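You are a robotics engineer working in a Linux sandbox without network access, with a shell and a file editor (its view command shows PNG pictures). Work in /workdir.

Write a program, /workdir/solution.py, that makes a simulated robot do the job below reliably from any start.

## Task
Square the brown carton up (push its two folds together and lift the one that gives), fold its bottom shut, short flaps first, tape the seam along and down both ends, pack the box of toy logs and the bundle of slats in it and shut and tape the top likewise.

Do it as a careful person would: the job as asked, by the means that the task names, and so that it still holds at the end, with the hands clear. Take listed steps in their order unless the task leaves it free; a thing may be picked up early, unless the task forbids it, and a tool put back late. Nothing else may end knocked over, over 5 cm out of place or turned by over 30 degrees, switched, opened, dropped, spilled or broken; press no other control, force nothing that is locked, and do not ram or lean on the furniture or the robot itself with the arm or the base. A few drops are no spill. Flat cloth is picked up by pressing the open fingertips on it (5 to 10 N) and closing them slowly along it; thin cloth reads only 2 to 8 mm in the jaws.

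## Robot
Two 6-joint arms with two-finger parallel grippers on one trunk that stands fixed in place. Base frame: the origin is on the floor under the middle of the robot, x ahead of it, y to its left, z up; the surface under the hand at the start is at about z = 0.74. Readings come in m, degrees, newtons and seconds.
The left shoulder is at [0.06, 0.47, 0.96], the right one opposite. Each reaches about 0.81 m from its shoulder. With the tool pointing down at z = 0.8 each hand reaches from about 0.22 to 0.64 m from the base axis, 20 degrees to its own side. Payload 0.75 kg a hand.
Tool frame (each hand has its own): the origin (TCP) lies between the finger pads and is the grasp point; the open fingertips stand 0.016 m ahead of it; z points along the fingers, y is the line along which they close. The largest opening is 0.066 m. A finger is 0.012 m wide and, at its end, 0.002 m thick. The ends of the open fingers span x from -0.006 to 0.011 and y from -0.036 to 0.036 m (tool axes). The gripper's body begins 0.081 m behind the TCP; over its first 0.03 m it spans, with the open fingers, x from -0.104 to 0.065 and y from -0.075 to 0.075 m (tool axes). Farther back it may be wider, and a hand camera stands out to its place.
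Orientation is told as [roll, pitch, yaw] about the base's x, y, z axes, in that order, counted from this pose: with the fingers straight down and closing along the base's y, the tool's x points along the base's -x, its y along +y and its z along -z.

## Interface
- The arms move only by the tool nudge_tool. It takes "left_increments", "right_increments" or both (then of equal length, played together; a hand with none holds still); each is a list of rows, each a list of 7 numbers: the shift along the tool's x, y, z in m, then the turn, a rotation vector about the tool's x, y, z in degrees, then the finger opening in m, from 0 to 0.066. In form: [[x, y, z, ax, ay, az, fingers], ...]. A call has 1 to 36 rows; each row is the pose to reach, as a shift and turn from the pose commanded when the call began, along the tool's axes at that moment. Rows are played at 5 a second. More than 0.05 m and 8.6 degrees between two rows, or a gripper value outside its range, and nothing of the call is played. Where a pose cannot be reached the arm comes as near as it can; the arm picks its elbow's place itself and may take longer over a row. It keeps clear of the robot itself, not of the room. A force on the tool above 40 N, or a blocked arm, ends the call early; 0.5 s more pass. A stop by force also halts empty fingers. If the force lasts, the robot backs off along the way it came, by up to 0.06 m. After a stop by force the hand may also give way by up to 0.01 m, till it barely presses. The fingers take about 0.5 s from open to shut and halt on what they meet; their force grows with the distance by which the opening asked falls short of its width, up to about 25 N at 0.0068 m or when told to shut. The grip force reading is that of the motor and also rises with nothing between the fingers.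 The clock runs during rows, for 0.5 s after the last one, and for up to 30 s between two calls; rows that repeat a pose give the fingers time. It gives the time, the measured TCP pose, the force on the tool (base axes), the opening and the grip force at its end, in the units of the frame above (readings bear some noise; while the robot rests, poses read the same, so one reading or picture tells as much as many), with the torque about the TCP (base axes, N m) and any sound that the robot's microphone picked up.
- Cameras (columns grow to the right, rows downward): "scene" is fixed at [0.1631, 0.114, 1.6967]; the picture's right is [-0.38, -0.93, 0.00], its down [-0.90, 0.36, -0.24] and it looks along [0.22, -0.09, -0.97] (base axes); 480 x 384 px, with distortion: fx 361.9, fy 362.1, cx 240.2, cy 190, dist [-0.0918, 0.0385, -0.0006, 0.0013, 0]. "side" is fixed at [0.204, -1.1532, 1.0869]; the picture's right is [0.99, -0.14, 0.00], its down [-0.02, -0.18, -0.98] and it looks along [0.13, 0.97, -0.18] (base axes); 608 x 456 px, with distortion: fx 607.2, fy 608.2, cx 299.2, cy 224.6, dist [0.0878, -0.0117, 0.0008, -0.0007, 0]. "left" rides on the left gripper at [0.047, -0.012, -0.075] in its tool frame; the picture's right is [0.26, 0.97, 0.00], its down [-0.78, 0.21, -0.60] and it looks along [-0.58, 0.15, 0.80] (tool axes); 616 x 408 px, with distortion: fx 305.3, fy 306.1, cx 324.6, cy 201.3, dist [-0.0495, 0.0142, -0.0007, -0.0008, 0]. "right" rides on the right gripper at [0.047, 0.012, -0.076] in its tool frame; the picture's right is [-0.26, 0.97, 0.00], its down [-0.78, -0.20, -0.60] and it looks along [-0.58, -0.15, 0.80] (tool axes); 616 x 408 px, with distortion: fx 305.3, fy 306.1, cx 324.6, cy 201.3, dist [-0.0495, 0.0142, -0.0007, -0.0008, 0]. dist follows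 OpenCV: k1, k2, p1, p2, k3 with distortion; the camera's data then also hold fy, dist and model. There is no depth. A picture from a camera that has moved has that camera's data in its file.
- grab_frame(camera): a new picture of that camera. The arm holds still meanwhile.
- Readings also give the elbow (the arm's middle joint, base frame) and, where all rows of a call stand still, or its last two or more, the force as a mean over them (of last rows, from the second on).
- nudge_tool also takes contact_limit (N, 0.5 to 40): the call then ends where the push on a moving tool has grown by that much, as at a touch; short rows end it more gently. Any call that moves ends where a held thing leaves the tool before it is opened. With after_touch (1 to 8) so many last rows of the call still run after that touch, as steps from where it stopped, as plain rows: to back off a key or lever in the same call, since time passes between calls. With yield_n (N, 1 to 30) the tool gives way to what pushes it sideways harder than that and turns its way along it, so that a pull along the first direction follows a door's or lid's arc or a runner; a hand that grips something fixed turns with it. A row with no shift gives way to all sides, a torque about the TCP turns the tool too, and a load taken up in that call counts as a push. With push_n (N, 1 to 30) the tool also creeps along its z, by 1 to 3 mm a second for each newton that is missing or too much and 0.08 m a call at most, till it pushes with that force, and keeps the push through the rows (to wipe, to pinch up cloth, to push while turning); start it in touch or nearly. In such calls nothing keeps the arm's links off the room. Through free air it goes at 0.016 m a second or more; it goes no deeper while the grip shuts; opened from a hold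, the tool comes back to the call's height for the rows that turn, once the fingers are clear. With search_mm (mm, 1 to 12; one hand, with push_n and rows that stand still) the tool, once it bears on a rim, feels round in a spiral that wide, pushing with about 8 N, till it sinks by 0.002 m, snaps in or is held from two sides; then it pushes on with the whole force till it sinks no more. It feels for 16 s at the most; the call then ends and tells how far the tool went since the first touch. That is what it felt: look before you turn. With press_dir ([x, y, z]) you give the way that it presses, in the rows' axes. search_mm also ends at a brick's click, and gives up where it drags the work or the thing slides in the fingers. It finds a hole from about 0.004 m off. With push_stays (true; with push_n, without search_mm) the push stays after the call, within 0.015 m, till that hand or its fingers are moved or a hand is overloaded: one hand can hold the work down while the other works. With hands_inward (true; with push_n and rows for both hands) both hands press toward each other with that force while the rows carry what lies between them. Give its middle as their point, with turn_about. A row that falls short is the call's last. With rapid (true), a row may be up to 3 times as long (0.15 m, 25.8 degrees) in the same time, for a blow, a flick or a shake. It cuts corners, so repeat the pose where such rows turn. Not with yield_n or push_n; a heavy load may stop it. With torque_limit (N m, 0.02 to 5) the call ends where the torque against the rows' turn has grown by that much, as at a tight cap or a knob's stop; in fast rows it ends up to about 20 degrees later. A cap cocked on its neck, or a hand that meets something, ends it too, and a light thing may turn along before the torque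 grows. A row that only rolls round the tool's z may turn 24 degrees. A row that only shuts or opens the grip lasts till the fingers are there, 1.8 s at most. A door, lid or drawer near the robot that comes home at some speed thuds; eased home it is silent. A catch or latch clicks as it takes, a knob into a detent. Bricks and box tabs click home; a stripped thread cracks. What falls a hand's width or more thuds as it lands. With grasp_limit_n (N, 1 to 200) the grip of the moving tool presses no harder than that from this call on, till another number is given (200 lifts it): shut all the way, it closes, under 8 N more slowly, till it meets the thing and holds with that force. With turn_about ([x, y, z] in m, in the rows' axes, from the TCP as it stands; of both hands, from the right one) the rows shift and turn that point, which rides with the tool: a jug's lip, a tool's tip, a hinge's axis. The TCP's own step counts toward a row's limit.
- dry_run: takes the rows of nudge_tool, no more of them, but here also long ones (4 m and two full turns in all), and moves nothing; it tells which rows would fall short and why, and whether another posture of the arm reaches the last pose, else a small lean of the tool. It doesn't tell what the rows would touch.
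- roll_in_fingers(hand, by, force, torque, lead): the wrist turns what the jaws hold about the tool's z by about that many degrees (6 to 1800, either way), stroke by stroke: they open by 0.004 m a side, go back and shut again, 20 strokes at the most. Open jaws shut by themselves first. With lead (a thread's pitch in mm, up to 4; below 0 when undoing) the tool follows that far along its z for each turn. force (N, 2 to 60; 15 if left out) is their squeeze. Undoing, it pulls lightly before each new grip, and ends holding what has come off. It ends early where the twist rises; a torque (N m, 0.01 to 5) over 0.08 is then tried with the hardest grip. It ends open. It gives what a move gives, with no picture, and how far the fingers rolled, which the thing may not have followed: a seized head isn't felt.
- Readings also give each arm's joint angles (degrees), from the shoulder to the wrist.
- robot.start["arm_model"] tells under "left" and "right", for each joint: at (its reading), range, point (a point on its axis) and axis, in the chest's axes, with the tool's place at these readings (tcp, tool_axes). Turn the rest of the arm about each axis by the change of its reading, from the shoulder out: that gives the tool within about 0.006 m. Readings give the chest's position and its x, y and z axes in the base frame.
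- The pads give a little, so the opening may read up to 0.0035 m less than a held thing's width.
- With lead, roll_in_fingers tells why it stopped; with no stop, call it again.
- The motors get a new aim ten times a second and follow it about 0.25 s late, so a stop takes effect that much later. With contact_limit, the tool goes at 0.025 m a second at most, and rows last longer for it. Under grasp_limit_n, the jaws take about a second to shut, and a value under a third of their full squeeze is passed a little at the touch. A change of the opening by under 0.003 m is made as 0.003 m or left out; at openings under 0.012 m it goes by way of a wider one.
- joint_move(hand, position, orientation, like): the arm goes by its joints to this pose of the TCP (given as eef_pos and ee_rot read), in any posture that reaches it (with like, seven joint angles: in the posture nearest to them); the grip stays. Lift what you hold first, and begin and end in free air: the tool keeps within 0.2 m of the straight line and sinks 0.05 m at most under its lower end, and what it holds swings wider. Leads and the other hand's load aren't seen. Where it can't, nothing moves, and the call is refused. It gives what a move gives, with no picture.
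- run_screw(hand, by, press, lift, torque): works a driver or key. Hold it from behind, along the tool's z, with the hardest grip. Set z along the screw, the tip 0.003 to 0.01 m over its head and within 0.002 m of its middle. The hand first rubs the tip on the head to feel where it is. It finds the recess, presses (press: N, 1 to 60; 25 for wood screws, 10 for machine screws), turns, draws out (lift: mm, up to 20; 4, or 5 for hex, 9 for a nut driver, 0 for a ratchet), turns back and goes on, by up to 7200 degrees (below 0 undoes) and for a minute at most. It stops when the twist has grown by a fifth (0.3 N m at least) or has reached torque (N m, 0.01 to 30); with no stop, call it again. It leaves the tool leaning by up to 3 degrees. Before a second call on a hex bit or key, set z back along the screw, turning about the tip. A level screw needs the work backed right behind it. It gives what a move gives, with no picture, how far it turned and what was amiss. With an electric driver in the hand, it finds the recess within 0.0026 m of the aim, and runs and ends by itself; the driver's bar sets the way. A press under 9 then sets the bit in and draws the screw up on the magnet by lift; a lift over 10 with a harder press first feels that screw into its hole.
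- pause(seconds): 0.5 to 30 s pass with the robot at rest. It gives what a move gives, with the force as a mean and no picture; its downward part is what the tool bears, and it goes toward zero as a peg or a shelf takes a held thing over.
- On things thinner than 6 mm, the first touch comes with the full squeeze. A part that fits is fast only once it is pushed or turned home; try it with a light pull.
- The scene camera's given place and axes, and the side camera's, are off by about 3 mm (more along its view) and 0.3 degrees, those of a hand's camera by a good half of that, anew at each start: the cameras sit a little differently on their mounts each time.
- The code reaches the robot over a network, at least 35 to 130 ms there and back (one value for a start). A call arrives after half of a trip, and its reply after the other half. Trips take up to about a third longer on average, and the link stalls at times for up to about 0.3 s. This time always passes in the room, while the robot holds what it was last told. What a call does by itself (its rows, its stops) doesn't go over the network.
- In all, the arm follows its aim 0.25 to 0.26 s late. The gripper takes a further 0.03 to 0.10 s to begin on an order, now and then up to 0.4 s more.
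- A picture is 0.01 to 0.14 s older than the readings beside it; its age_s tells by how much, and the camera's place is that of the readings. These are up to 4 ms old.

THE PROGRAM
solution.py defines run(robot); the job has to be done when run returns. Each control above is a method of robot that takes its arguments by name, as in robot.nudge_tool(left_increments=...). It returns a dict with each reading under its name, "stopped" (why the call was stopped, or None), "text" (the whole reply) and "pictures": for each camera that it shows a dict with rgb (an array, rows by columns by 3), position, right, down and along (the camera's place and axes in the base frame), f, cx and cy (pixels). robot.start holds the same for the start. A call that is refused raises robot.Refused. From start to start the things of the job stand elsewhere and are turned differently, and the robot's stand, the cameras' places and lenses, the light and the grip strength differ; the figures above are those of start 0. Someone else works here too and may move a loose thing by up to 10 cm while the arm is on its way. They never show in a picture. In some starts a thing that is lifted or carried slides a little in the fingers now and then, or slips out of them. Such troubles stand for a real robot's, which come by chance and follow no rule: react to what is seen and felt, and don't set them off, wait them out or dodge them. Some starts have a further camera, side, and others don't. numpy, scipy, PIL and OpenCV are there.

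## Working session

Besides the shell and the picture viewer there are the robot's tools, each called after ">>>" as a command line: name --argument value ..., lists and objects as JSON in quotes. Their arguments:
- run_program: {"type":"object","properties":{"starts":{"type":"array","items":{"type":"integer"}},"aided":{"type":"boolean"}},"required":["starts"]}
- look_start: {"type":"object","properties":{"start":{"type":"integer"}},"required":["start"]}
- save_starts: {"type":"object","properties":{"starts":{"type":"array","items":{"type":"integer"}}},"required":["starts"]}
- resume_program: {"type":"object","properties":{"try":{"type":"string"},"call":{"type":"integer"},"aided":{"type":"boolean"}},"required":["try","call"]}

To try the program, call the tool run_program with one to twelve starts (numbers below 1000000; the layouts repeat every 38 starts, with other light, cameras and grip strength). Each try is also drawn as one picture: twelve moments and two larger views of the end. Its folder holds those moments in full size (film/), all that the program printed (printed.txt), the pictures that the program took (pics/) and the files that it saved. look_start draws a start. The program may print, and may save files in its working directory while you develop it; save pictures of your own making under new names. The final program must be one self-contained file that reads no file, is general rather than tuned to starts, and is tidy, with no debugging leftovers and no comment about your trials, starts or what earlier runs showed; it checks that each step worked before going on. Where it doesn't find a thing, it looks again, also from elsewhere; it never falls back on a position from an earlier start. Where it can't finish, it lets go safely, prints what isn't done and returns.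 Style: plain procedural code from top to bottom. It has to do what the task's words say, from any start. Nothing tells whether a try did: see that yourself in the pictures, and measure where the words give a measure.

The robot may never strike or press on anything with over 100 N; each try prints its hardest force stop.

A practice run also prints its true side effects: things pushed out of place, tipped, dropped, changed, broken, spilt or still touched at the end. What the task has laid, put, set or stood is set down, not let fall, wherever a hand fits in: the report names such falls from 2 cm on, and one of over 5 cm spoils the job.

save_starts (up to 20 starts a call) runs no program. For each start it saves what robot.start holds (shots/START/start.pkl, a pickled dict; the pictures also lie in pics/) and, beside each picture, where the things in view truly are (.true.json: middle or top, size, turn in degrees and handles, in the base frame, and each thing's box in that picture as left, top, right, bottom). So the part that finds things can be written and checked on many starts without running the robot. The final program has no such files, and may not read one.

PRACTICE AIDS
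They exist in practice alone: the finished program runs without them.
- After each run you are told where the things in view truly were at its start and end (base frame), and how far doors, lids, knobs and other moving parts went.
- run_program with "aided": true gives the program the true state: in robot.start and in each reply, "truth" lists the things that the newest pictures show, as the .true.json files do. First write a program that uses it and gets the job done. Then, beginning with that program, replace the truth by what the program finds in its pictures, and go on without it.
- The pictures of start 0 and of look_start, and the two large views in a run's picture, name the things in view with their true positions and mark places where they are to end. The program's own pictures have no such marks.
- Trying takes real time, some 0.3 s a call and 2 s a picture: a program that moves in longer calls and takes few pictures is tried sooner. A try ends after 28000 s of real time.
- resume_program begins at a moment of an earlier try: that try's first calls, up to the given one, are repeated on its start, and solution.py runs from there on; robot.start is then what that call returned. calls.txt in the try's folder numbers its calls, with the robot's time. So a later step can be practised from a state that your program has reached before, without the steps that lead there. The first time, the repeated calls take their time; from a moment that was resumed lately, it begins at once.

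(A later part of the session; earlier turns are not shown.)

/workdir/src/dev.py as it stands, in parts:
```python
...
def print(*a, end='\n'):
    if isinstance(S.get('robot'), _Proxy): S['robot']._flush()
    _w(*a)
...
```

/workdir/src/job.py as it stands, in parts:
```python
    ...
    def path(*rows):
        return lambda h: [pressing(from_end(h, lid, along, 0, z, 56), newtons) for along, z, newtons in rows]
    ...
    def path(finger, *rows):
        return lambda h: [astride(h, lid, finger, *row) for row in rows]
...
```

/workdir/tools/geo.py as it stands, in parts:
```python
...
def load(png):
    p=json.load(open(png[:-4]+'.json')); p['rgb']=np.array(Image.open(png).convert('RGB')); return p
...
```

```bash
cd /workdir && sed -n 1,420p solution.py
```

```text
"""Squares a flat carton up, shuts and tapes its bottom, packs the toy logs and the slats, and shuts and tapes its top.

Poses are (position, axes) in the base frame, in m. Places on the carton are in mm, angles in degrees, forces in N.
"""
from collections import namedtuple
from itertools import product

import cv2
import numpy as np
from scipy.optimize import minimize
from scipy.spatial.transform import Rotation as Rot

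# ---- The arms ----

HANDS = ("left", "right")
CAMERAS = ("scene", *HANDS)
SIDE = {"left": -1, "right": 1}
X, Y, UP = np.eye(3)
TOOL_DOWN = np.diag([-1.0, 1.0, -1.0])
TOOL_IN_WRIST = np.array([[0.0, 0.0, 1.0], [0.0, 1.0, 0.0], [-1.0, 0.0, 0.0]])
UPPER_ARM, UPPER_BEND, FOREARM, HAND = 0.3059, 11.23, 0.3, 0.1997
JOINT_LOW = np.array([-175, -104, 13, -173, -103, -173])
JOINT_HIGH = np.array([175, 69, 176, 173, 124, 173])
NEUTRAL = (10.0, -5.0, 95.0, 0.0, 80.0, 0.0)
OPEN = 0.066
FINGER_POINTS = np.array([(0.0025 + x * (0.0055 + 0.38 * up), y * (0.035 + 0.2 * up), 0.016 - up)
                          for up in np.linspace(0, 0.068, 12) for x in (-1, 1) for y in (-1, -0.7, 0.7, 1)])
BODY_POINTS = np.array([(x, y, z) for xs, ys, zs in (((0.064,), (-0.03, 0, 0.03), (-0.06,)),
                                                     ((-0.03, 0.03), (-0.075, -0.025, 0.025, 0.075), (-0.081, -0.14)),
                                                     ((-0.104, -0.07, 0.065), (-0.025, 0.025), (-0.078, -0.115)),
                                                     ((-0.035, 0.035), (-0.035, 0.035), (-0.2,)))
                        for x in xs for y in ys for z in zs])
HAND_POINTS = np.vstack([FINGER_POINTS, BODY_POINTS])
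# For each joint: its play from friction, and how it gives under the arm's weight, the tape gun's weight and a push.
SLACK = np.array([0.17, 0.3, 0.48, 0.15, 0.27, 0.2])
SAG = np.array([[0, 0, 0], [1.055, 0.754, 0.181], [0, 0.401, 0.035], [0, 0, 0.545], [0, 0, 0.29], [0, 0, 0]])
LOAD_SAG = np.array([0, 1.15, 0.5, 3.5, 2.3, 3.0])
SOFTNESS = np.array([0.26, 0.3, 0.18, 0.7, 0.2, 3.0])
DECK = (np.array([0, 0, 0.655]), np.eye(3), np.array([0.384, 1.3, 0.4]))
# All that has been read, seen and commanded so far.
S = {}


class Unfinished(Exception):
    """A step can't go on as planned."""


def unit(v):
    return np.asarray(v, float) / np.linalg.norm(v)


def turn(axis, degrees):
    return cv2.Rodrigues(unit(axis) * np.radians(degrees))[0]


def level(heading):
    return np.array([np.cos(np.radians(heading)), np.sin(np.radians(heading)), 0.0])


def heading_of(v):
    return float(np.degrees(np.arctan2(v[1], v[0])))


def wrap(angle, period=360):
    return (angle + period / 2) % period - period / 2


def aim(heading, dip, roll=0.0):
    """Tool axes with the fingers pointing along heading, dip degrees below the horizon."""
    return turn(UP, heading) @ turn(Y, dip - 90) @ TOOL_DOWN @ turn(UP, roll)


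def shoulder(h):
    return np.array([0.06, -0.47 * SIDE[h], 0.96])


def links(h, q):
    """The axes of the six joints, the directions of upper arm, forearm and hand, and the tool's axes."""
    s = SIDE[h]
    waist = turn(UP, s * q[0])
    fore = waist @ turn(Y, q[1] + q[2] - 90) @ turn(X, s * q[3])
    hand = fore @ turn(Y, q[4]) @ turn(X, s * q[5])
    joints = np.array([s * UP, waist[:, 1], waist[:, 1], s * fore[:, 0], fore[:, 1], s * hand[:, 0]])
    return joints, np.array([waist @ turn(Y, q[1] + UPPER_BEND) @ UP, fore[:, 0], hand[:, 0]]), hand @ TOOL_IN_WRIST


def forward(h, q):
    _, limbs, axes = links(h, q)
    return shoulder(h) + np.array([UPPER_ARM, FOREARM, HAND]) @ limbs, axes


def sag(h, q):
    """By how many degrees each joint gives under the weight of the arm and of what the hand carries."""
    joints, limbs, axes = links(h, q)
    levers = SAG @ limbs
    if S["load"][h] is not None:
        from_wrist = HAND * limbs[2] + axes @ S["load"][h]
        from_elbow = from_wrist + FOREARM * limbs[1]
        from_shoulder = from_elbow + UPPER_ARM * limbs[0]
        levers += LOAD_SAG[:, None] * np.array([from_shoulder] * 2 + [from_elbow] + [from_wrist] * 3)
    return np.sum(joints * np.cross(UP, levers), axis=1)


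def strain(h, q, push):
    """By how many degrees each joint has to be led on for the tool to push with the given force."""
    joints, limbs, _ = links(h, q)
    levers = np.cumsum((np.array([[UPPER_ARM], [FOREARM], [HAND]]) * limbs)[::-1], axis=0)[[2, 2, 1, 0, 0, 0]]
    return SOFTNESS * np.sum(joints * np.cross(levers, push), axis=1)


def inverse(h, p, axes, near):
    """Joint angles for a tool pose, nearest to the given ones; None if the arm is too short."""
    s = SIDE[h]
    w = p - HAND * axes[:, 2] - shoulder(h)
    d = np.linalg.norm(w)
    if d >= UPPER_ARM + FOREARM:
        return None
    lift = np.degrees(np.arcsin(w[2] / d) + np.arccos((UPPER_ARM ** 2 + d * d - FOREARM ** 2) / (2 * UPPER_ARM * d)))
    bend = np.degrees(np.arccos((UPPER_ARM ** 2 + FOREARM ** 2 - d * d) / (2 * UPPER_ARM * FOREARM)))
    arm = [s * heading_of(w), 90 - lift - UPPER_BEND, 180 - bend + UPPER_BEND]
    m = (turn(UP, s * arm[0]) @ turn(Y, arm[1] + arm[2] - 90)).T @ axes @ TOOL_IN_WRIST.T
    a, b, c = np.degrees([np.arctan2(m[1, 0], -m[2, 0]), np.arccos(np.clip(m[0, 0], -1, 1)), np.arctan2(m[0, 1], m[0, 2])])
    ways = [np.array(arm + [s * a, b, s * c]), np.array(arm + [s * a + 180, -b, s * c + 180])]
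    ways = sorted((near + wrap(q - near) for q in ways), key=lambda q: np.abs(q - near).sum())
    return ways[0] if within(h, ways[0]) or abs(near[4]) > 20 else wrap(ways[1])


def note(reply):
    """Keeps a reply's readings, with the tool poses corrected by the joints' offsets."""
    for h in HANDS:
        if h + "_eef_pos" in reply:
            axes = Rot.from_euler("xyz", reply[h + "_ee_rot"], degrees=True).as_matrix() @ TOOL_DOWN
            S["read"][h] = (np.array(reply[h + "_eef_pos"]), axes)
            S["joints"][h] = np.delete(reply[h + "_joint angles"], 2)
            S["at"][h] = true_pose(h, S["read"][h], S["joints"][h], S["offset"][h])
            S["force"][h] = np.array(reply[h + "_ft_force"])
            S["width"][h] = reply[h + "_gripper_width"]
    S["rips"] += reply.get("heard", "").count("rip")
    S["views"] = None
    return reply


def true_pose(h, read, joints, offset):
    (p0, r0), (p1, r1) = forward(h, joints), forward(h, joints + offset)
    return read[0] + p1 - p0, r1 @ r0.T @ read[1]


def begin(robot):
    S.update(robot=robot, read={}, at={}, joints={}, force={}, width={}, rips=0, things=dict(deck=[DECK]), places={}, cast={},
             packed=[], way_back=None, mount={camera: np.zeros(6) for camera in CAMERAS},
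             offset={h: np.zeros(6) for h in HANDS}, lead={h: np.zeros(6) for h in HANDS},
             grip={h: OPEN for h in HANDS}, push={h: np.zeros(3) for h in HANDS}, load={h: None for h in HANDS})
    note(robot.start)
    S["sent"] = dict(S["read"])
    S["goal"] = dict(S["joints"])
    S["cmd"] = dict(S["at"])


def set_offsets(h, offset):
    S["goal"][h] = S["goal"][h] + offset - S["offset"][h]
    S["offset"][h] = np.array(offset, float)
    S["cmd"][h] = forward(h, S["goal"][h])
    S["at"][h] = true_pose(h, S["read"][h], S["joints"][h], S["offset"][h])


def between(a, b, t):
    swing = Rot.from_matrix(a[1].T @ b[1]).as_rotvec()
    return (a[0] + (b[0] - a[0]) * t, a[1] @ Rot.from_rotvec(swing * t).as_matrix(),
            *(u + (v - u) * t for u, v in zip(a[2:], b[2:])))


def gap(a, b):
    return np.linalg.norm(b[0] - a[0]), np.degrees(Rot.from_matrix(a[1].T @ b[1]).magnitude())


def within(h, q):
    return q is not None and np.all(JOINT_LOW < q - S["offset"][h]) and np.all(q - S["offset"][h] < JOINT_HIGH)


def plan_rows(h, poses):
    """Turns true poses into rows of (joints, lead against the joints' friction, pose to send, opening)."""
    q, lead, rows = S["goal"][h], S["lead"][h], []
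    for p, axes, grip, push in poses:
        new = inverse(h, p, axes, q)
        if not within(h, new):
            raise Unfinished(f"the {h} hand can't reach {np.round(p, 3)}")
        give = sag(h, new)
        slack = SLACK + np.eye(6)[1] * 0.6 * abs(give[1])
        lead = np.clip(lead + 8 * (new - q), -slack, slack)
        q = new
        rows.append((q, lead, forward(h, q - S["offset"][h] - give + lead + strain(h, q, push)), grip, push))
    return rows


def play(rows):
    """Plays planned rows and keeps track of where the command lies afterwards."""
    for k in range(0, len(next(iter(rows.values()))), 36):
        part = {h: r[k:k + 36] for h, r in rows.items()}
        args = {}
        for h, r in part.items():
            p0, r0 = S["sent"][h]
            args[h + "_increments"] = [
                [*map(float, r0.T @ (p - p0)), *map(float, Rot.from_matrix(r0.T @ axes).as_rotvec(degrees=True)),
                 float(np.clip(grip, 0, OPEN))] for _, _, (p, axes), grip, _ in r]
        reply = note(S["robot"].nudge_tool(**args))
        behind = max(gap(S["at"][h], forward(h, r[-1][0]))[0] for h, r in part.items())
        short = [h for h in part if any(key.startswith(h + " hand out of reach") for key in reply)]
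        if reply["stopped"] or short and behind > 0.011:
            for h in HANDS if reply["stopped"] else part:
                rest_at(h, S["joints"][h] + S["offset"][h])
            S["grip"].update({h: r[0][3] for h, r in part.items()})
            raise Unfinished(reply["stopped"] or f"the {short[0]} arm falls short")
        for h, r in part.items():
            S["goal"][h], S["lead"][h], S["sent"][h], S["grip"][h], S["push"][h] = r[-1]
            S["cmd"][h] = forward(h, S["goal"][h])
            S["goal"][h] = inverse(h, *S["cmd"][h], S["joints"][h] + S["offset"][h])
        for h in short:
            rest_at(h, S["joints"][h] + S["offset"][h])


def rest_at(h, q):
    """Notes that the command lies where it holds the arm at these true joint angles."""
    S["goal"][h], S["cmd"][h], S["sent"][h] = q, forward(h, q), forward(h, q - S["offset"][h] - sag(h, q))
    S["lead"][h], S["push"][h] = np.zeros(6), np.zeros(3)


def move(left=None, right=None, step=0.03, swing=7.0):
    """Takes one or both hands along straight lines through (position, axes[, opening[, push]]) poses."""
    paths = {h: [p] if isinstance(p, tuple) else list(p) for h, p in zip(HANDS, (left, right)) if p is not None}
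    last = {h: (*S["cmd"][h], S["grip"][h], S["push"][h]) for h in paths}
    poses = {h: [] for h in paths}
    for k in range(max(map(len, paths.values()))):
        goal = {}
        for h, path in paths.items():
            w = path[min(k, len(path) - 1)]
            w = (*w, None, np.zeros(3)) if len(w) == 2 else (*w, np.zeros(3))[:4]
            goal[h] = tuple(old if new is None else np.asarray(new, float) for old, new in zip(last[h], w))
        n = max(int(max(np.divide(gap(last[h], goal[h]), (step, swing)).max(),
                        np.linalg.norm(goal[h][3] - last[h][3]) / 8) - 1e-6) + 1 for h in paths)
        for h in paths:
            poses[h] += [between(last[h], goal[h], (i + 1) / n) for i in range(n)]
        last = goal
    rows = {h: plan_rows(h, poses[h]) for h in paths}
    for h in rows:
        sent = [S["sent"][h]] + [row[2] for row in rows[h]]
        if step > 0.002 and any(d > 0.048 or a > 8.4 for d, a in map(gap, sent, sent[1:])):
            return move(left, right, 0.7 * step, 0.7 * swing)
    play(rows)


def follow(h, q, poses):
    """The joint angles along a path begun in posture q, or None where a joint leaves its range or has to race."""
    way, last = [q], poses[0]
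    for pose in poses[1:]:
        d, a = gap(last, pose)
        n = int(max(d / 0.02, a / 6)) + 1
        for i in range(n):
            way.append(inverse(h, *between(last[:2], pose[:2], (i + 1) / n), way[-1]))
            if not within(h, way[-1]) or np.abs(way[-1] - way[-2]).max() > 45:
                return None
        last = pose
    return np.array(way)


def posture(h, poses, spare=0.5):
    """The joint angles at the first pose from which the arm gets through the others best, or None."""
    q = inverse(h, *poses[0][:2], np.zeros(6))
    options = []
    for start in [] if q is None else (q, wrap(q * [1, 1, 1, 1, -1, 1] + [0, 0, 0, 180, 0, 180])):
        way = follow(h, start, poses) if within(h, start) else None
        if way is not None:
            room = np.minimum(way - S["offset"][h] - JOINT_LOW, JOINT_HIGH - way + S["offset"][h])
            if room.min() > spare:
                cost = np.abs(start - S["goal"][h]).max() - 8 * min(room[:, 3:].min(), 25) + 60 * (start[4] < 0)
                options.append((cost, start))
    return min(options, key=lambda option: option[0])[1] if options else None


def reaches(h, poses, spare=0.5):
    return posture(h, poses, spare) is not None


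def first_reachable(h, paths, spare):
    for path in paths:
        if reaches(h, path, spare):
            return path
    raise Unfinished(f"the {h} hand can't get to its work")


def glide(h, q):
    """Turns all joints evenly to these angles."""
    steps = int(np.abs(q - S["goal"][h]).max() / 6) + 2
    move(**{h: [forward(h, angles) for angles in np.linspace(S["goal"][h], q, steps)[1:]]}, step=0.04, swing=8)


def swing_to(h, q):
    """Takes an arm by its joints to these joint angles; tells whether the robot found a way."""
    p, axes = forward(h, q - S["offset"][h] - sag(h, q))
    try:
        reply = note(S["robot"].joint_move(
            hand=h, position=p.tolist(), like=np.insert(q, 2, 0).tolist(),
            orientation=Rot.from_matrix(axes @ TOOL_DOWN).as_euler("xyz", degrees=True).tolist()))
    except S["robot"].Refused:
        return False
    if reply["stopped"]:
        for hand in HANDS:
            rest_at(hand, S["joints"][hand] + S["offset"][hand])
        raise Unfinished(reply["stopped"])
    rest_at(h, q)
    return True


def jump(h, *poses):
    """Takes a hand through free air to the first pose, in a posture that suits the ones to follow."""
    q = posture(h, poses)
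    if q is None:
        raise Unfinished(f"the {h} hand can't reach {np.round(poses[0][0], 3)} and go on from there")
    way = follow(h, S["goal"][h], [S["cmd"][h], poses[0]])
    if way is not None and np.abs(way[-1] - q).max() < 1 and np.abs(np.diff(way, axis=0)).max() < 20:
        move(**{h: poses[0]}, step=0.04, swing=8)
    elif swing_to(h, q) or swing_to(h, np.array(NEUTRAL)) and swing_to(h, q):
        move(**{h: poses[0]})
    else:
        raise Unfinished(f"the {h} arm finds no way to {np.round(poses[0][0], 3)}")


def lower(h, pose):
    """Lets a hand sink gently to a pose, or to just above what it meets on the last centimetre."""
    move(**{h: shifted(pose, UP * 0.01)}, step=0.008)
    free = S["force"][h][2]
    for height in (0.008, 0.006, 0.004, 0.002, 0):
        move(**{h: shifted(pose, UP * height)})
        if S["force"][h][2] > free + 9:
            return move(**{h: shifted(pose, UP * (height + 0.0015))})


def hand_points(poses):
    return np.concatenate([pose[0] + HAND_POINTS @ pose[1].T for pose in poses])


def clearance(points, *without):
    """How near the points come to the things that have been seen."""
    return min((np.abs((points - centre) @ axes) - size / 2).max(axis=1).min()
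               for name, boxes in S["things"].items() if name not in without for centre, axes, size in boxes)


def at(point, axes, part, *opening):
    """The tool pose that brings a part of the hand, given in the tool's axes, to a point."""
    return (point - axes @ part, axes, *opening)


def where(h, part):
    return S["at"][h][0] + S["at"][h][1] @ part


def shifted(pose, by):
    return (pose[0] + by, *pose[1:])


def pressing(pose, newtons):
    return (*pose[:3], -UP * newtons)


def both(path, **options):
    """Moves both hands along the path that a function gives for each."""
    move(**{h: path(h) for h in HANDS}, **options)


# ---- The cameras ----

# The leaflet's print serves as the calibration target; its plane is fitted, beginning from a rough guess.
LEAFLET_GUESS = np.array([0.68, -0.08, 0.87])
LEAFLET_AXES = np.array([-Y, unit([0.6, 0, 1]), unit([-1, 0, 0.6])]).T
LEAFLET_VIEWS = ((-25, -25, 148, 76, 83, -26), (50, -30, 150, -100, 30, 15), (39, 7, 150, -18, -52, 71),
                 (46, 11, 61, -8, 82, 15))
LOOKOUTS = ({"left": (np.array([0.36, 0.27, 1.18]), aim(-85, 87), OPEN), "right": (np.array([0.46, -0.39, 1.15]), aim(105, 82), OPEN)},
            {"left": (np.array([0.42, 0.40, 1.12]), aim(-75, 84), OPEN), "right": (np.array([0.38, -0.55, 1.12]), aim(85, 88), OPEN)},
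            {"left": (np.array([0.3, 0.14, 1.15]), aim(-25, 85), OPEN), "right": (np.array([0.28, -0.28, 1.18]), aim(10, 88), OPEN)})
# The expected size of each arm's joint offsets and camera error, of the scene camera's error and of the leaflet's shift and tilt.
ERROR_SPREAD = np.array(([1, 0.25, 0.3, 3, 1, 1.7] + [0.0017] * 3 + [0.17] * 3) * 2
                        + [0.003, 0.003, 0.005] + [0.3] * 3 + [0.1, 0.3, 0.3])


def arm_corners(h):
    """Points round the hand and round the forearm."""
    limbs = links(h, S["joints"][h] + S["offset"][h])[1]
    ends = shoulder(h) + np.cumsum([UPPER_ARM * limbs[0], FOREARM * limbs[1]], axis=0)
    return hand_points([S["at"][h]]), (ends[:, None] + 0.06 * np.vstack([np.eye(3), -np.eye(3)])).reshape(-1, 3)


def look(camera):
    """A new picture, freed of distortion, with the readings that its camera's place depends on."""
    picture = S["robot"].grab_frame(camera=camera)["pictures"][camera]
    lens = np.array([[picture["f"], 0, picture["cx"]], [0, picture["fy"], picture["cy"]], [0, 0, 1]])
    view = dict(camera=camera, lens=lens, rgb=cv2.undistort(picture["rgb"], lens, np.array(picture["dist"], float)),
                told=(np.array(picture["position"]), np.array([picture[k] for k in ("right", "down", "along")]).T),
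                arm=(S["read"].get(camera), S["joints"].get(camera)),
                robot=[corners for h in HANDS if h != camera for corners in arm_corners(h)])
    view["place"] = camera_place(view, S["offset"].get(camera), S["mount"][camera])
    return view


def camera_place(view, offset, mount):
    position, axes = view["told"]
    if view["camera"] in HANDS:
        read, joints = view["arm"]
        tool = true_pose(view["camera"], read, joints, offset)
        error = tool[1] @ read[1].T
        position, axes = tool[0] + error @ (position - read[0]), error @ axes
    return position + axes @ mount[:3], axes @ Rot.from_rotvec(mount[3:], degrees=True).as_matrix()


def project(view, points):
    d = (points - view["place"][0]) @ view["place"][1]
    return d[..., :2] / np.maximum(d[..., 2:], 0.005) * np.diag(view["lens"])[:2] + view["lens"][:2, 2]


def rectify(view, image, points):
    """What a picture shows at a grid of points."""
    return cv2.remap(image, project(view, points).astype(np.float32), None, cv2.INTER_LINEAR)
```

```bash
cd /workdir && python3 tools/ends.py 121 0 6 /tmp/e1.png && python3 tools/ends.py 121 6 6 /tmp/e2.png
```

```text
(no output)
```

View /tmp/e1.png

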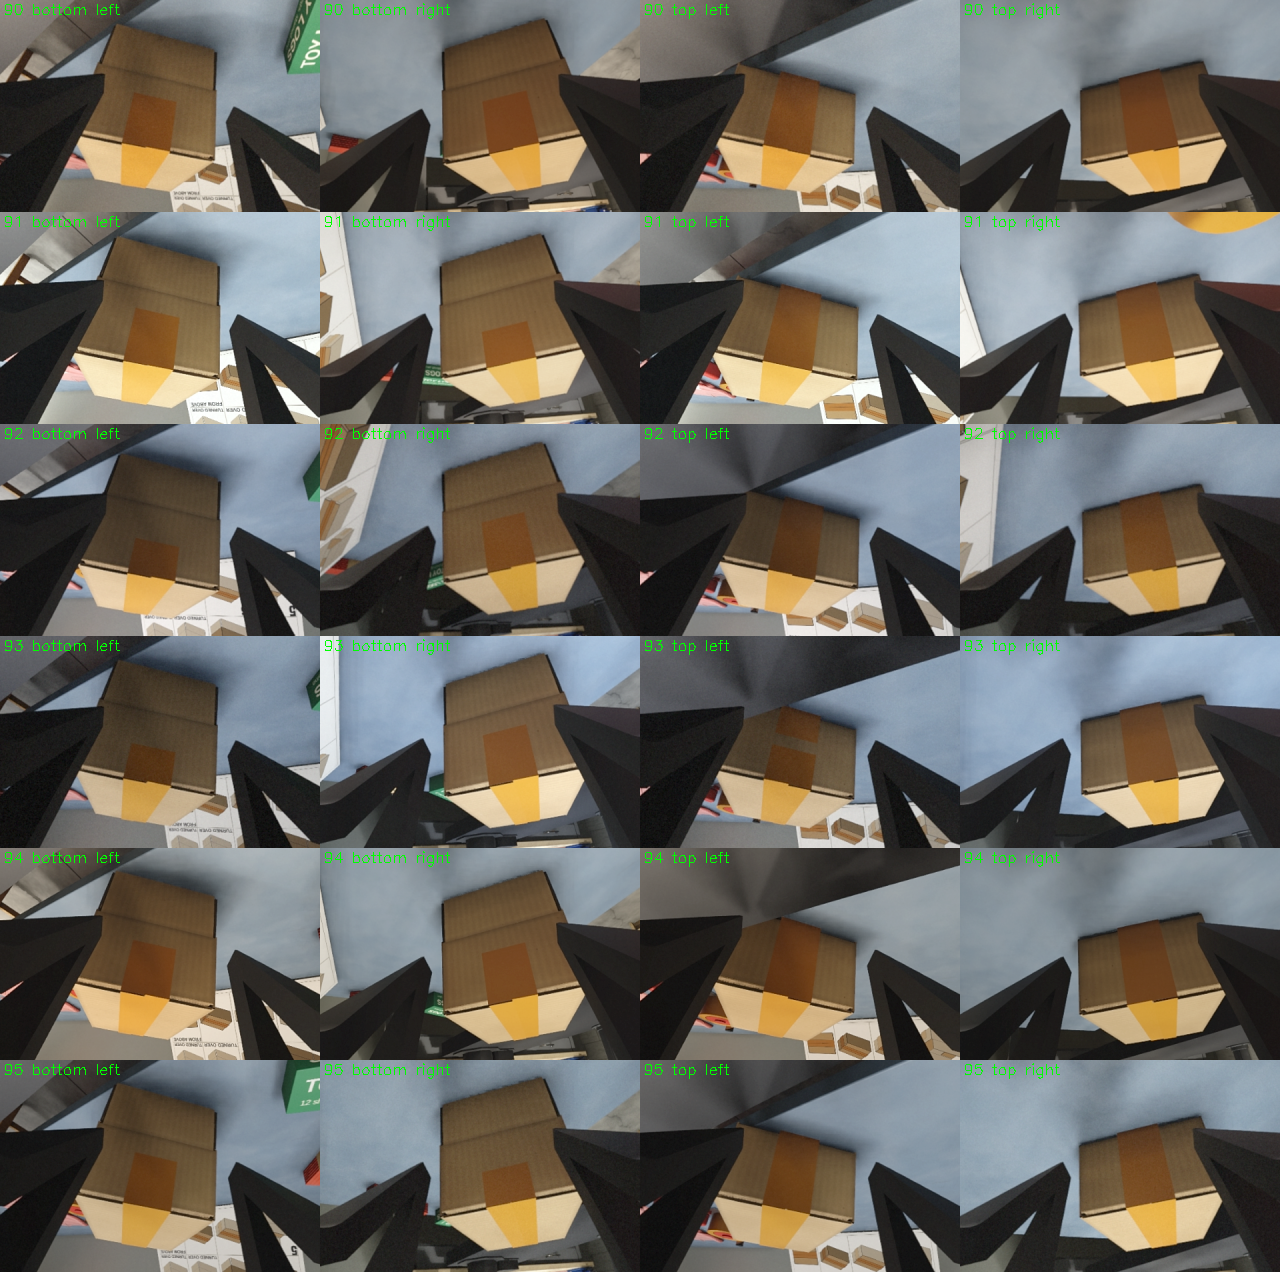

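View /tmp/e2.png

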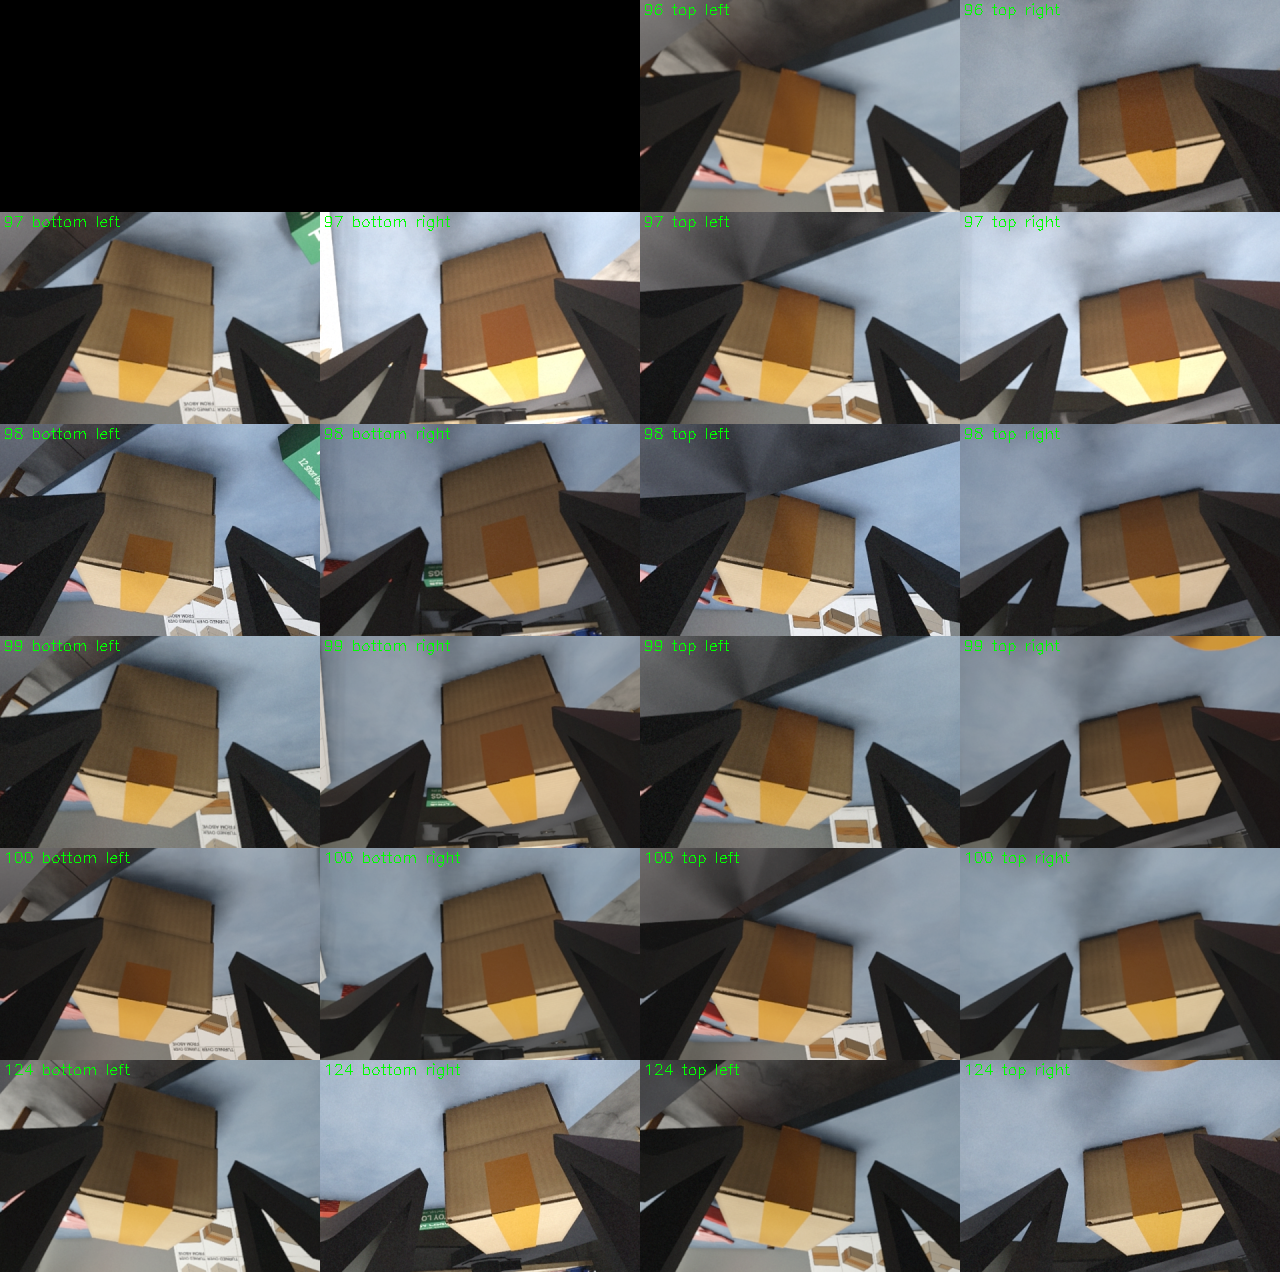

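View /workdir/runs/121_start96/film.png

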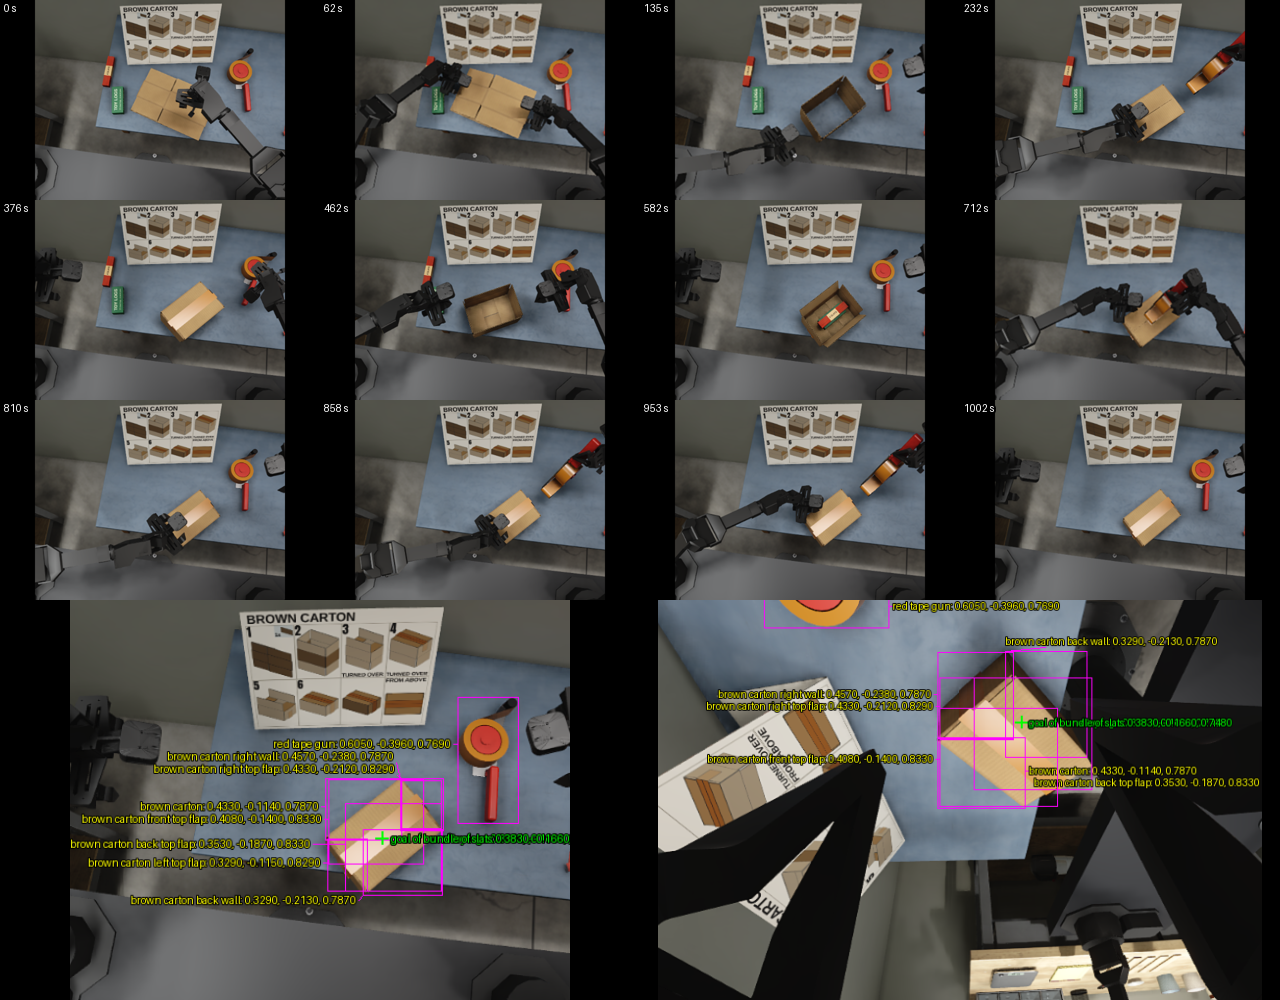

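```bash
cd /workdir && python3 - <<'E'
import glob,json,os,cv2,numpy as np
P=[]
for f in sorted(glob.glob('runs/121_start96/pics/*.json'),key=lambda f:int(os.path.basename(f).split('_')[0])):
    j=json.load(open(f)); n,c=os.path.basename(f)[:-5].split('_'); P.append((int(n),c,np.round(j['position'],2),f[:-5]+'.png'))
sel=[p for p in P if p[1] in('left','right') and p[2][2]<1.1 and p[0]>150]
print([(p[0],p[1],p[2].tolist()) for p in sel])
ims=[]
for p in sel[:30]:
    im=cv2.resize(cv2.imread(p[3]),(256,170),interpolation=cv2.INTER_AREA); cv2.putText(im,f"{p[0]} {p[1]}",(3,14),0,0.5,(0,255,0)); ims.append(im)
while len(ims)%5: ims.append(np.zeros((170,256,3),np.uint8))
cv2.imwrite('/tmp/e3.png',np.vstack([np.hstack(ims[i:i+5]) for i in range(0,len(ims),5)]))
E
grep -n "left the tool" -B2 -A3 runs/121_start96/calls.txt runs/121_start95/calls.txt | cut -c1-220
```

```text
[(204, 'left', [0.41, 0.0, 0.94]), (223, 'left', [0.18, 0.05, 0.97]), (227, 'right', [0.6, -0.36, 0.96]), (236, 'right', [0.55, -0.45, 1.03]), (267, 'left', [0.25, 0.02, 1.02]), (268, 'right', [0.53, -0.27, 1.09]), (286, 'left', [0.32, 0.16, 1.03]), (287, 'right', [0.45, -0.31, 1.03]), (299, 'left', [0.3, 0.15, 0.92]), (314, 'left', [0.43, 0.24, 0.9]), (329, 'left', [0.25, 0.19, 0.9]), (334, 'left', [0.28, 0.13, 0.98]), (335, 'right', [0.49, -0.29, 0.97]), (348, 'left', [0.17, 0.04, 0.9]), (357, 'left', [0.22, -0.0, 0.99]), (358, 'right', [0.54, -0.31, 0.99]), (381, 'right', [0.54, -0.41, 1.04]), (398, 'left', [0.28, -0.06, 0.88]), (447, 'left', [0.39, -0.0, 0.87]), (467, 'left', [0.16, 0.04, 0.9]), (476, 'left', [0.24, -0.04, 1.01]), (488, 'right', [0.54, -0.41, 1.04]), (506, 'left', [0.27, -0.06, 0.88]), (556, 'left', [0.39, -0.01, 0.87]), (575, 'left', [0.16, 0.03, 0.9]), (579, 'right', [0.58, -0.37,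 0.9])]
```

View /tmp/e3.png

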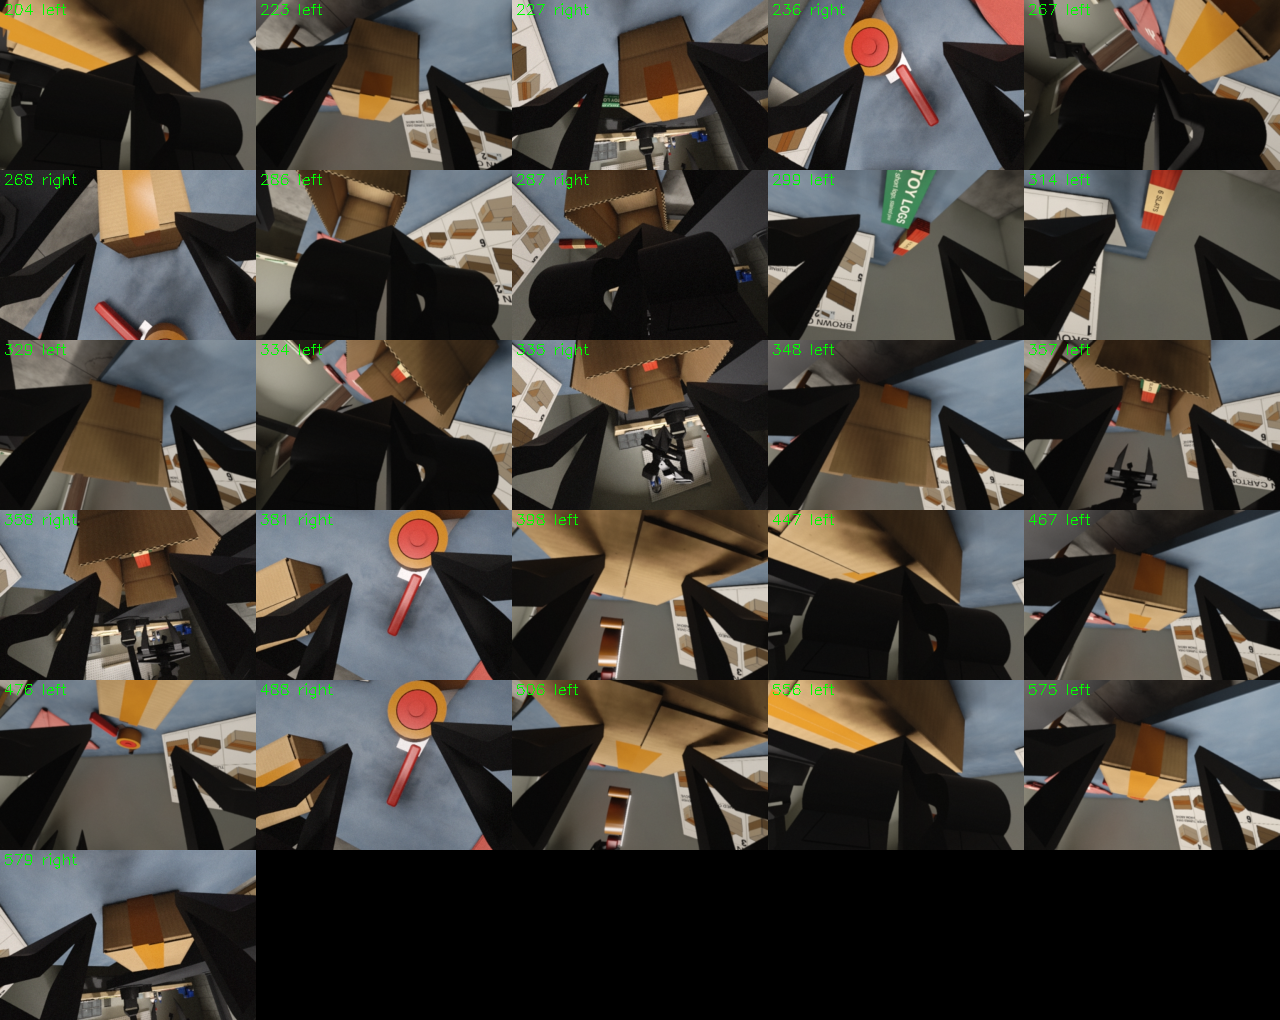

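>>> run_program --starts '[101,102,103,104,105,106,108,109,110,111,113,114]'

```text
start 101: the program ran to its end; ended at 756 s after 429 calls; force stops 0; side effects: none; picture: runs/122_start101/film.png
truly, at the start (base frame, m): brown carton middle [0.469, -0.087, 0.742], turned -121.0 degrees; box of toy logs middle [0.33, 0.11, 0.761], turned 14.0 degrees; brown carton inside top [0.435, -0.067, 0.813], turned -121.0 degrees; bundle of slats middle [0.51, 0.156, 0.755], turned 17.0 degrees; brown carton back bottom flap middle [0.328, -0.165, 0.751], turned to 0.0 degrees (shut 90.0, open 0.0); brown carton right bottom flap middle [0.313, -0.198, 0.744], turned to -0.0 degrees (shut 90.0, open 0.0); brown carton back wall middle [0.398, -0.207, 0.751], turned to 178.0 degrees (shut 90.0, open 0.0); brown carton front bottom flap middle [0.399, -0.045, 0.742], turned to 0.0 degrees (shut 90.0, open 0.0); brown carton left bottom flap middle [0.42, -0.017, 0.748], turned to 0.0 degrees (shut 90.0, open 0.0); brown carton back top flap middle [0.467, -0.249, 0.751], turned to 0.0 degrees (shut 90.0, open 0.0); brown carton left wall middle [0.487, -0.057, 0.748], turned to 2.0 degrees (shut 90.0, open 0.0); brown carton front top flap middle [0.539, -0.128, 0.742], turned to 0.0 degrees (shut 90.0, open 0.0); brown carton left top flap middle [0.554, -0.096, 0.748], turned to 0.0 degrees (shut 90.0, open 0.0); red tape gun middle [0.433, -0.442, 0.769], turned -3.0 degrees
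truly, at the end (base frame, m): brown carton middle [0.407, -0.111, 0.787], turned -42.0 degrees; box of toy logs middle [0.368, -0.174, 0.768], turned -42.0 degrees; brown carton inside top [0.358, -0.164, 0.748], turned -42.0 degrees; bundle of slats middle [0.37, -0.173, 0.804], turned -42.0 degrees; brown carton right top flap middle [0.41, -0.209, 0.829], turned to 89.8 degrees (shut 90.0, open 0.0); red tape gun middle [0.438, -0.443, 0.769], turned -6.0 degrees; brown carton right wall middle [0.435, -0.234, 0.787], turned to 92.2 degrees (shut 90.0, open 0.0); brown carton back top flap middle [0.33, -0.187, 0.833], turned to 89.9 degrees (shut 90.0, open 0.0); brown carton front top flap middle [0.383, -0.138, 0.833], turned to 90.2 degrees (shut 90.0, open 0.0); brown carton back wall middle [0.306, -0.214, 0.787], turned to 87.8 degrees (shut 90.0, open 0.0); brown carton right bottom flap middle [0.41, -0.209, 0.745], turned to 89.7 degrees (shut 90.0, open 0.0)
truly, parts that move: brown carton back bottom flap turns from 90 (shut) to 0 (open) degrees: 0 at the start, 0 to 90.3 on the way, 90 at the end; brown carton right bottom flap turns from 90 (shut) to 0 (open) degrees: -0 at the start, -0 to 122.8 on the way, 89.7 at the end; brown carton back wall turns from 90 (shut) to 0 (open) degrees: 178 at the start, 45 to 178 on the way, 87.8 at the end; brown carton front bottom flap turns from 90 (shut) to 0 (open) degrees: 0 at the start, 0 to 90.4 on the way, 90 at the end; brown carton left bottom flap turns from 90 (shut) to 0 (open) degrees: 0 at the start, 0 to 123.9 on the way, 89.7 at the end; brown carton back top flap turns from 90 (shut) to 0 (open) degrees: 0 at the start, -40.5 to 90.4 on the way, 89.9 at the end; brown carton left wall turns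 from 90 (shut) to 0 (open) degrees: 2 at the start, 2 to 135.1 on the way, 92.2 at the end; brown carton front top flap turns from 90 (shut) to 0 (open) degrees: 0 at the start, -37.1 to 90.3 on the way, 90.2 at the end
The carton is packed, shut and taped.

start 102: the program ran to its end; ended at 784 s after 415 calls; force stops 0; side effects: none; picture: runs/122_start102/film.png
truly, at the start (base frame, m): brown carton middle [0.437, -0.06, 0.742], turned -90.0 degrees; box of toy logs middle [0.389, 0.152, 0.761], turned -119.0 degrees; brown carton inside top [0.397, -0.06, 0.813], turned -90.0 degrees; bundle of slats middle [0.561, 0.147, 0.755], turned -42.0 degrees; brown carton front bottom flap middle [0.356, -0.06, 0.742], turned to 0.0 degrees (shut 90.0, open 0.0); brown carton left bottom flap middle [0.36, -0.025, 0.748], turned to 0.0 degrees (shut 90.0, open 0.0); brown carton back bottom flap middle [0.356, -0.2, 0.751], turned to 0.0 degrees (shut 90.0, open 0.0); brown carton right bottom flap middle [0.36, -0.235, 0.744], turned to -0.0 degrees (shut 90.0, open 0.0); brown carton left wall middle [0.437, -0.025, 0.748], turned to 2.0 degrees (shut 90.0, open 0.0); brown carton back wall middle [0.437, -0.2, 0.751], turned to 178.0 degrees (shut 90.0, open 0.0); brown carton right wall middle [0.437, -0.235, 0.744], turned to 2.0 degrees (shut 90.0, open 0.0); brown carton left top flap middle [0.514, -0.025, 0.748], turned to 0.0 degrees (shut 90.0, open 0.0); brown carton front top flap middle [0.518, -0.06, 0.742], turned to 0.0 degrees (shut 90.0, open 0.0); brown carton back top flap middle [0.518, -0.2, 0.751], turned to 0.0 degrees (shut 90.0, open 0.0); brown carton right top flap middle [0.514, -0.235, 0.744], turned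 to -0.0 degrees (shut 90.0, open 0.0)
truly, at the end (base frame, m): brown carton middle [0.41, -0.102, 0.787], turned -43.0 degrees; box of toy logs middle [0.371, -0.167, 0.768], turned -43.0 degrees; brown carton inside top [0.361, -0.155, 0.748], turned -43.0 degrees; bundle of slats middle [0.371, -0.169, 0.804], turned -43.0 degrees; brown carton right top flap middle [0.412, -0.201, 0.829], turned to 89.9 degrees (shut 90.0, open 0.0); red tape gun middle [0.456, -0.428, 0.769], turned -2.0 degrees; brown carton right wall middle [0.438, -0.226, 0.787], turned to 91.8 degrees (shut 90.0, open 0.0); brown carton back top flap middle [0.333, -0.178, 0.833], turned to 90.0 degrees (shut 90.0, open 0.0); brown carton front top flap middle [0.386, -0.128, 0.833], turned to 90.3 degrees (shut 90.0, open 0.0); brown carton back wall middle [0.309, -0.204, 0.787], turned to 88.2 degrees (shut 90.0, open 0.0)
truly, parts that move: brown carton front bottom flap turns from 90 (shut) to 0 (open) degrees: 0 at the start, 0 to 90.4 on the way, 90 at the end; brown carton left bottom flap turns from 90 (shut) to 0 (open) degrees: 0 at the start, 0 to 125.5 on the way, 89.7 at the end; brown carton back bottom flap turns from 90 (shut) to 0 (open) degrees: 0 at the start, 0 to 90.3 on the way, 90 at the end; brown carton right bottom flap turns from 90 (shut) to 0 (open) degrees: -0 at the start, -0 to 118.1 on the way, 89.7 at the end; brown carton left wall turns from 90 (shut) to 0 (open) degrees: 2 at the start, 2 to 135.1 on the way, 91.8 at the end; brown carton back wall turns from 90 (shut) to 0 (open) degrees: 178 at the start, 45 to 178 on the way, 88.2 at the end; brown carton right wall turns from 90 (shut) to 0 (open) degrees: 2 at the start, 2 to 135.1 on the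 way, 91.8 at the end; brown carton left top flap turns from 90 (shut) to 0 (open) degrees: 0 at the start, 0 to 96.7 on the way, 89.9 at the end
The carton is packed, shut and taped.

start 103: the program ran to its end; ended at 784 s after 433 calls; force stops 0; side effects: none; picture: runs/122_start103/film.png
truly, at the start (base frame, m): box of toy logs middle [0.414, 0.138, 0.761], turned -17.0 degrees; brown carton inside top [0.331, -0.077, 0.813], turned -92.0 degrees; bundle of slats middle [0.581, 0.147, 0.755], turned -163.0 degrees; packing scale tare button middle [0.285, 0.741, 0.899], slid to -0.0 (shut 0.0, open 0.002); packing scale middle [0.23, 0.827, 0.889], turned 0.0 degrees; brown carton back wall middle [0.366, -0.218, 0.751], turned to 178.0 degrees (shut 90.0, open 0.0); brown carton back top flap middle [0.447, -0.221, 0.751], turned to 0.0 degrees (shut 90.0, open 0.0); brown carton front top flap middle [0.452, -0.081, 0.742], turned to 0.0 degrees (shut 90.0, open 0.0); brown carton left wall middle [0.372, -0.043, 0.748], turned to 2.0 degrees (shut 90.0, open 0.0); brown carton left top flap middle [0.449, -0.046, 0.748], turned to 0.0 degrees (shut 90.0, open 0.0); brown carton right wall middle [0.364, -0.253, 0.744], turned to 2.0 degrees (shut 90.0, open 0.0); brown carton back bottom flap middle [0.284, -0.215, 0.751], turned to 0.0 degrees (shut 90.0, open 0.0); brown carton right top flap middle [0.442, -0.256, 0.744], turned to -0.0 degrees (shut 90.0, open 0.0); brown carton front bottom flap middle [0.289, -0.075, 0.742], turned to 0.0 degrees (shut 90.0, open 0.0); brown carton left bottom flap middle [0.295, -0.04, 0.748], turned to 0.0 degrees (shut 90.0, open 0.0); brown carton right bottom flap middle [0.287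, -0.25, 0.744], turned to -0.0 degrees (shut 90.0, open 0.0)
truly, at the end (base frame, m): brown carton middle [0.409, -0.102, 0.787], turned -45.0 degrees; box of toy logs middle [0.369, -0.166, 0.768], turned -46.0 degrees; brown carton inside top [0.358, -0.153, 0.748], turned -45.0 degrees; bundle of slats middle [0.369, -0.169, 0.804], turned 135.0 degrees; brown carton right top flap middle [0.408, -0.201, 0.829], turned to 89.9 degrees (shut 90.0, open 0.0); red tape gun middle [0.438, -0.439, 0.769], turned 12.0 degrees; brown carton right wall middle [0.432, -0.227, 0.787], turned to 91.2 degrees (shut 90.0, open 0.0); brown carton back top flap middle [0.33, -0.176, 0.833], turned to 89.9 degrees (shut 90.0, open 0.0); brown carton front top flap middle [0.383, -0.127, 0.833], turned to 90.2 degrees (shut 90.0, open 0.0); brown carton back wall middle [0.305, -0.201, 0.787], turned to 88.8 degrees (shut 90.0, open 0.0)
truly, parts that move: packing scale tare button slides from 0 (shut) to 2 (open) mm: -0 at the start, -0 to -0 on the way, -0 at the end; brown carton back wall turns from 90 (shut) to 0 (open) degrees: 178 at the start, 45 to 178 on the way, 88.8 at the end; brown carton back top flap turns from 90 (shut) to 0 (open) degrees: 0 at the start, -38.2 to 90.4 on the way, 89.9 at the end; brown carton front top flap turns from 90 (shut) to 0 (open) degrees: 0 at the start, -36 to 90.3 on the way, 90.2 at the end; brown carton left wall turns from 90 (shut) to 0 (open) degrees: 2 at the start, 2 to 135 on the way, 91.2 at the end; brown carton left top flap turns from 90 (shut) to 0 (open) degrees: 0 at the start, 0 to 96.7 on the way, 89.9 at the end; brown carton right wall turns from 90 (shut) to 0 (open) degrees: 2 at the start, 2 to 135 on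 the way, 91.2 at the end; brown carton back bottom flap turns from 90 (shut) to 0 (open) degrees: 0 at the start, 0 to 90.3 on the way, 90 at the end
The carton is packed, shut and taped.

start 104: the program ran to its end; ended at 826 s after 445 calls; force stops 0; side effects: none; picture: runs/122_start104/film.png
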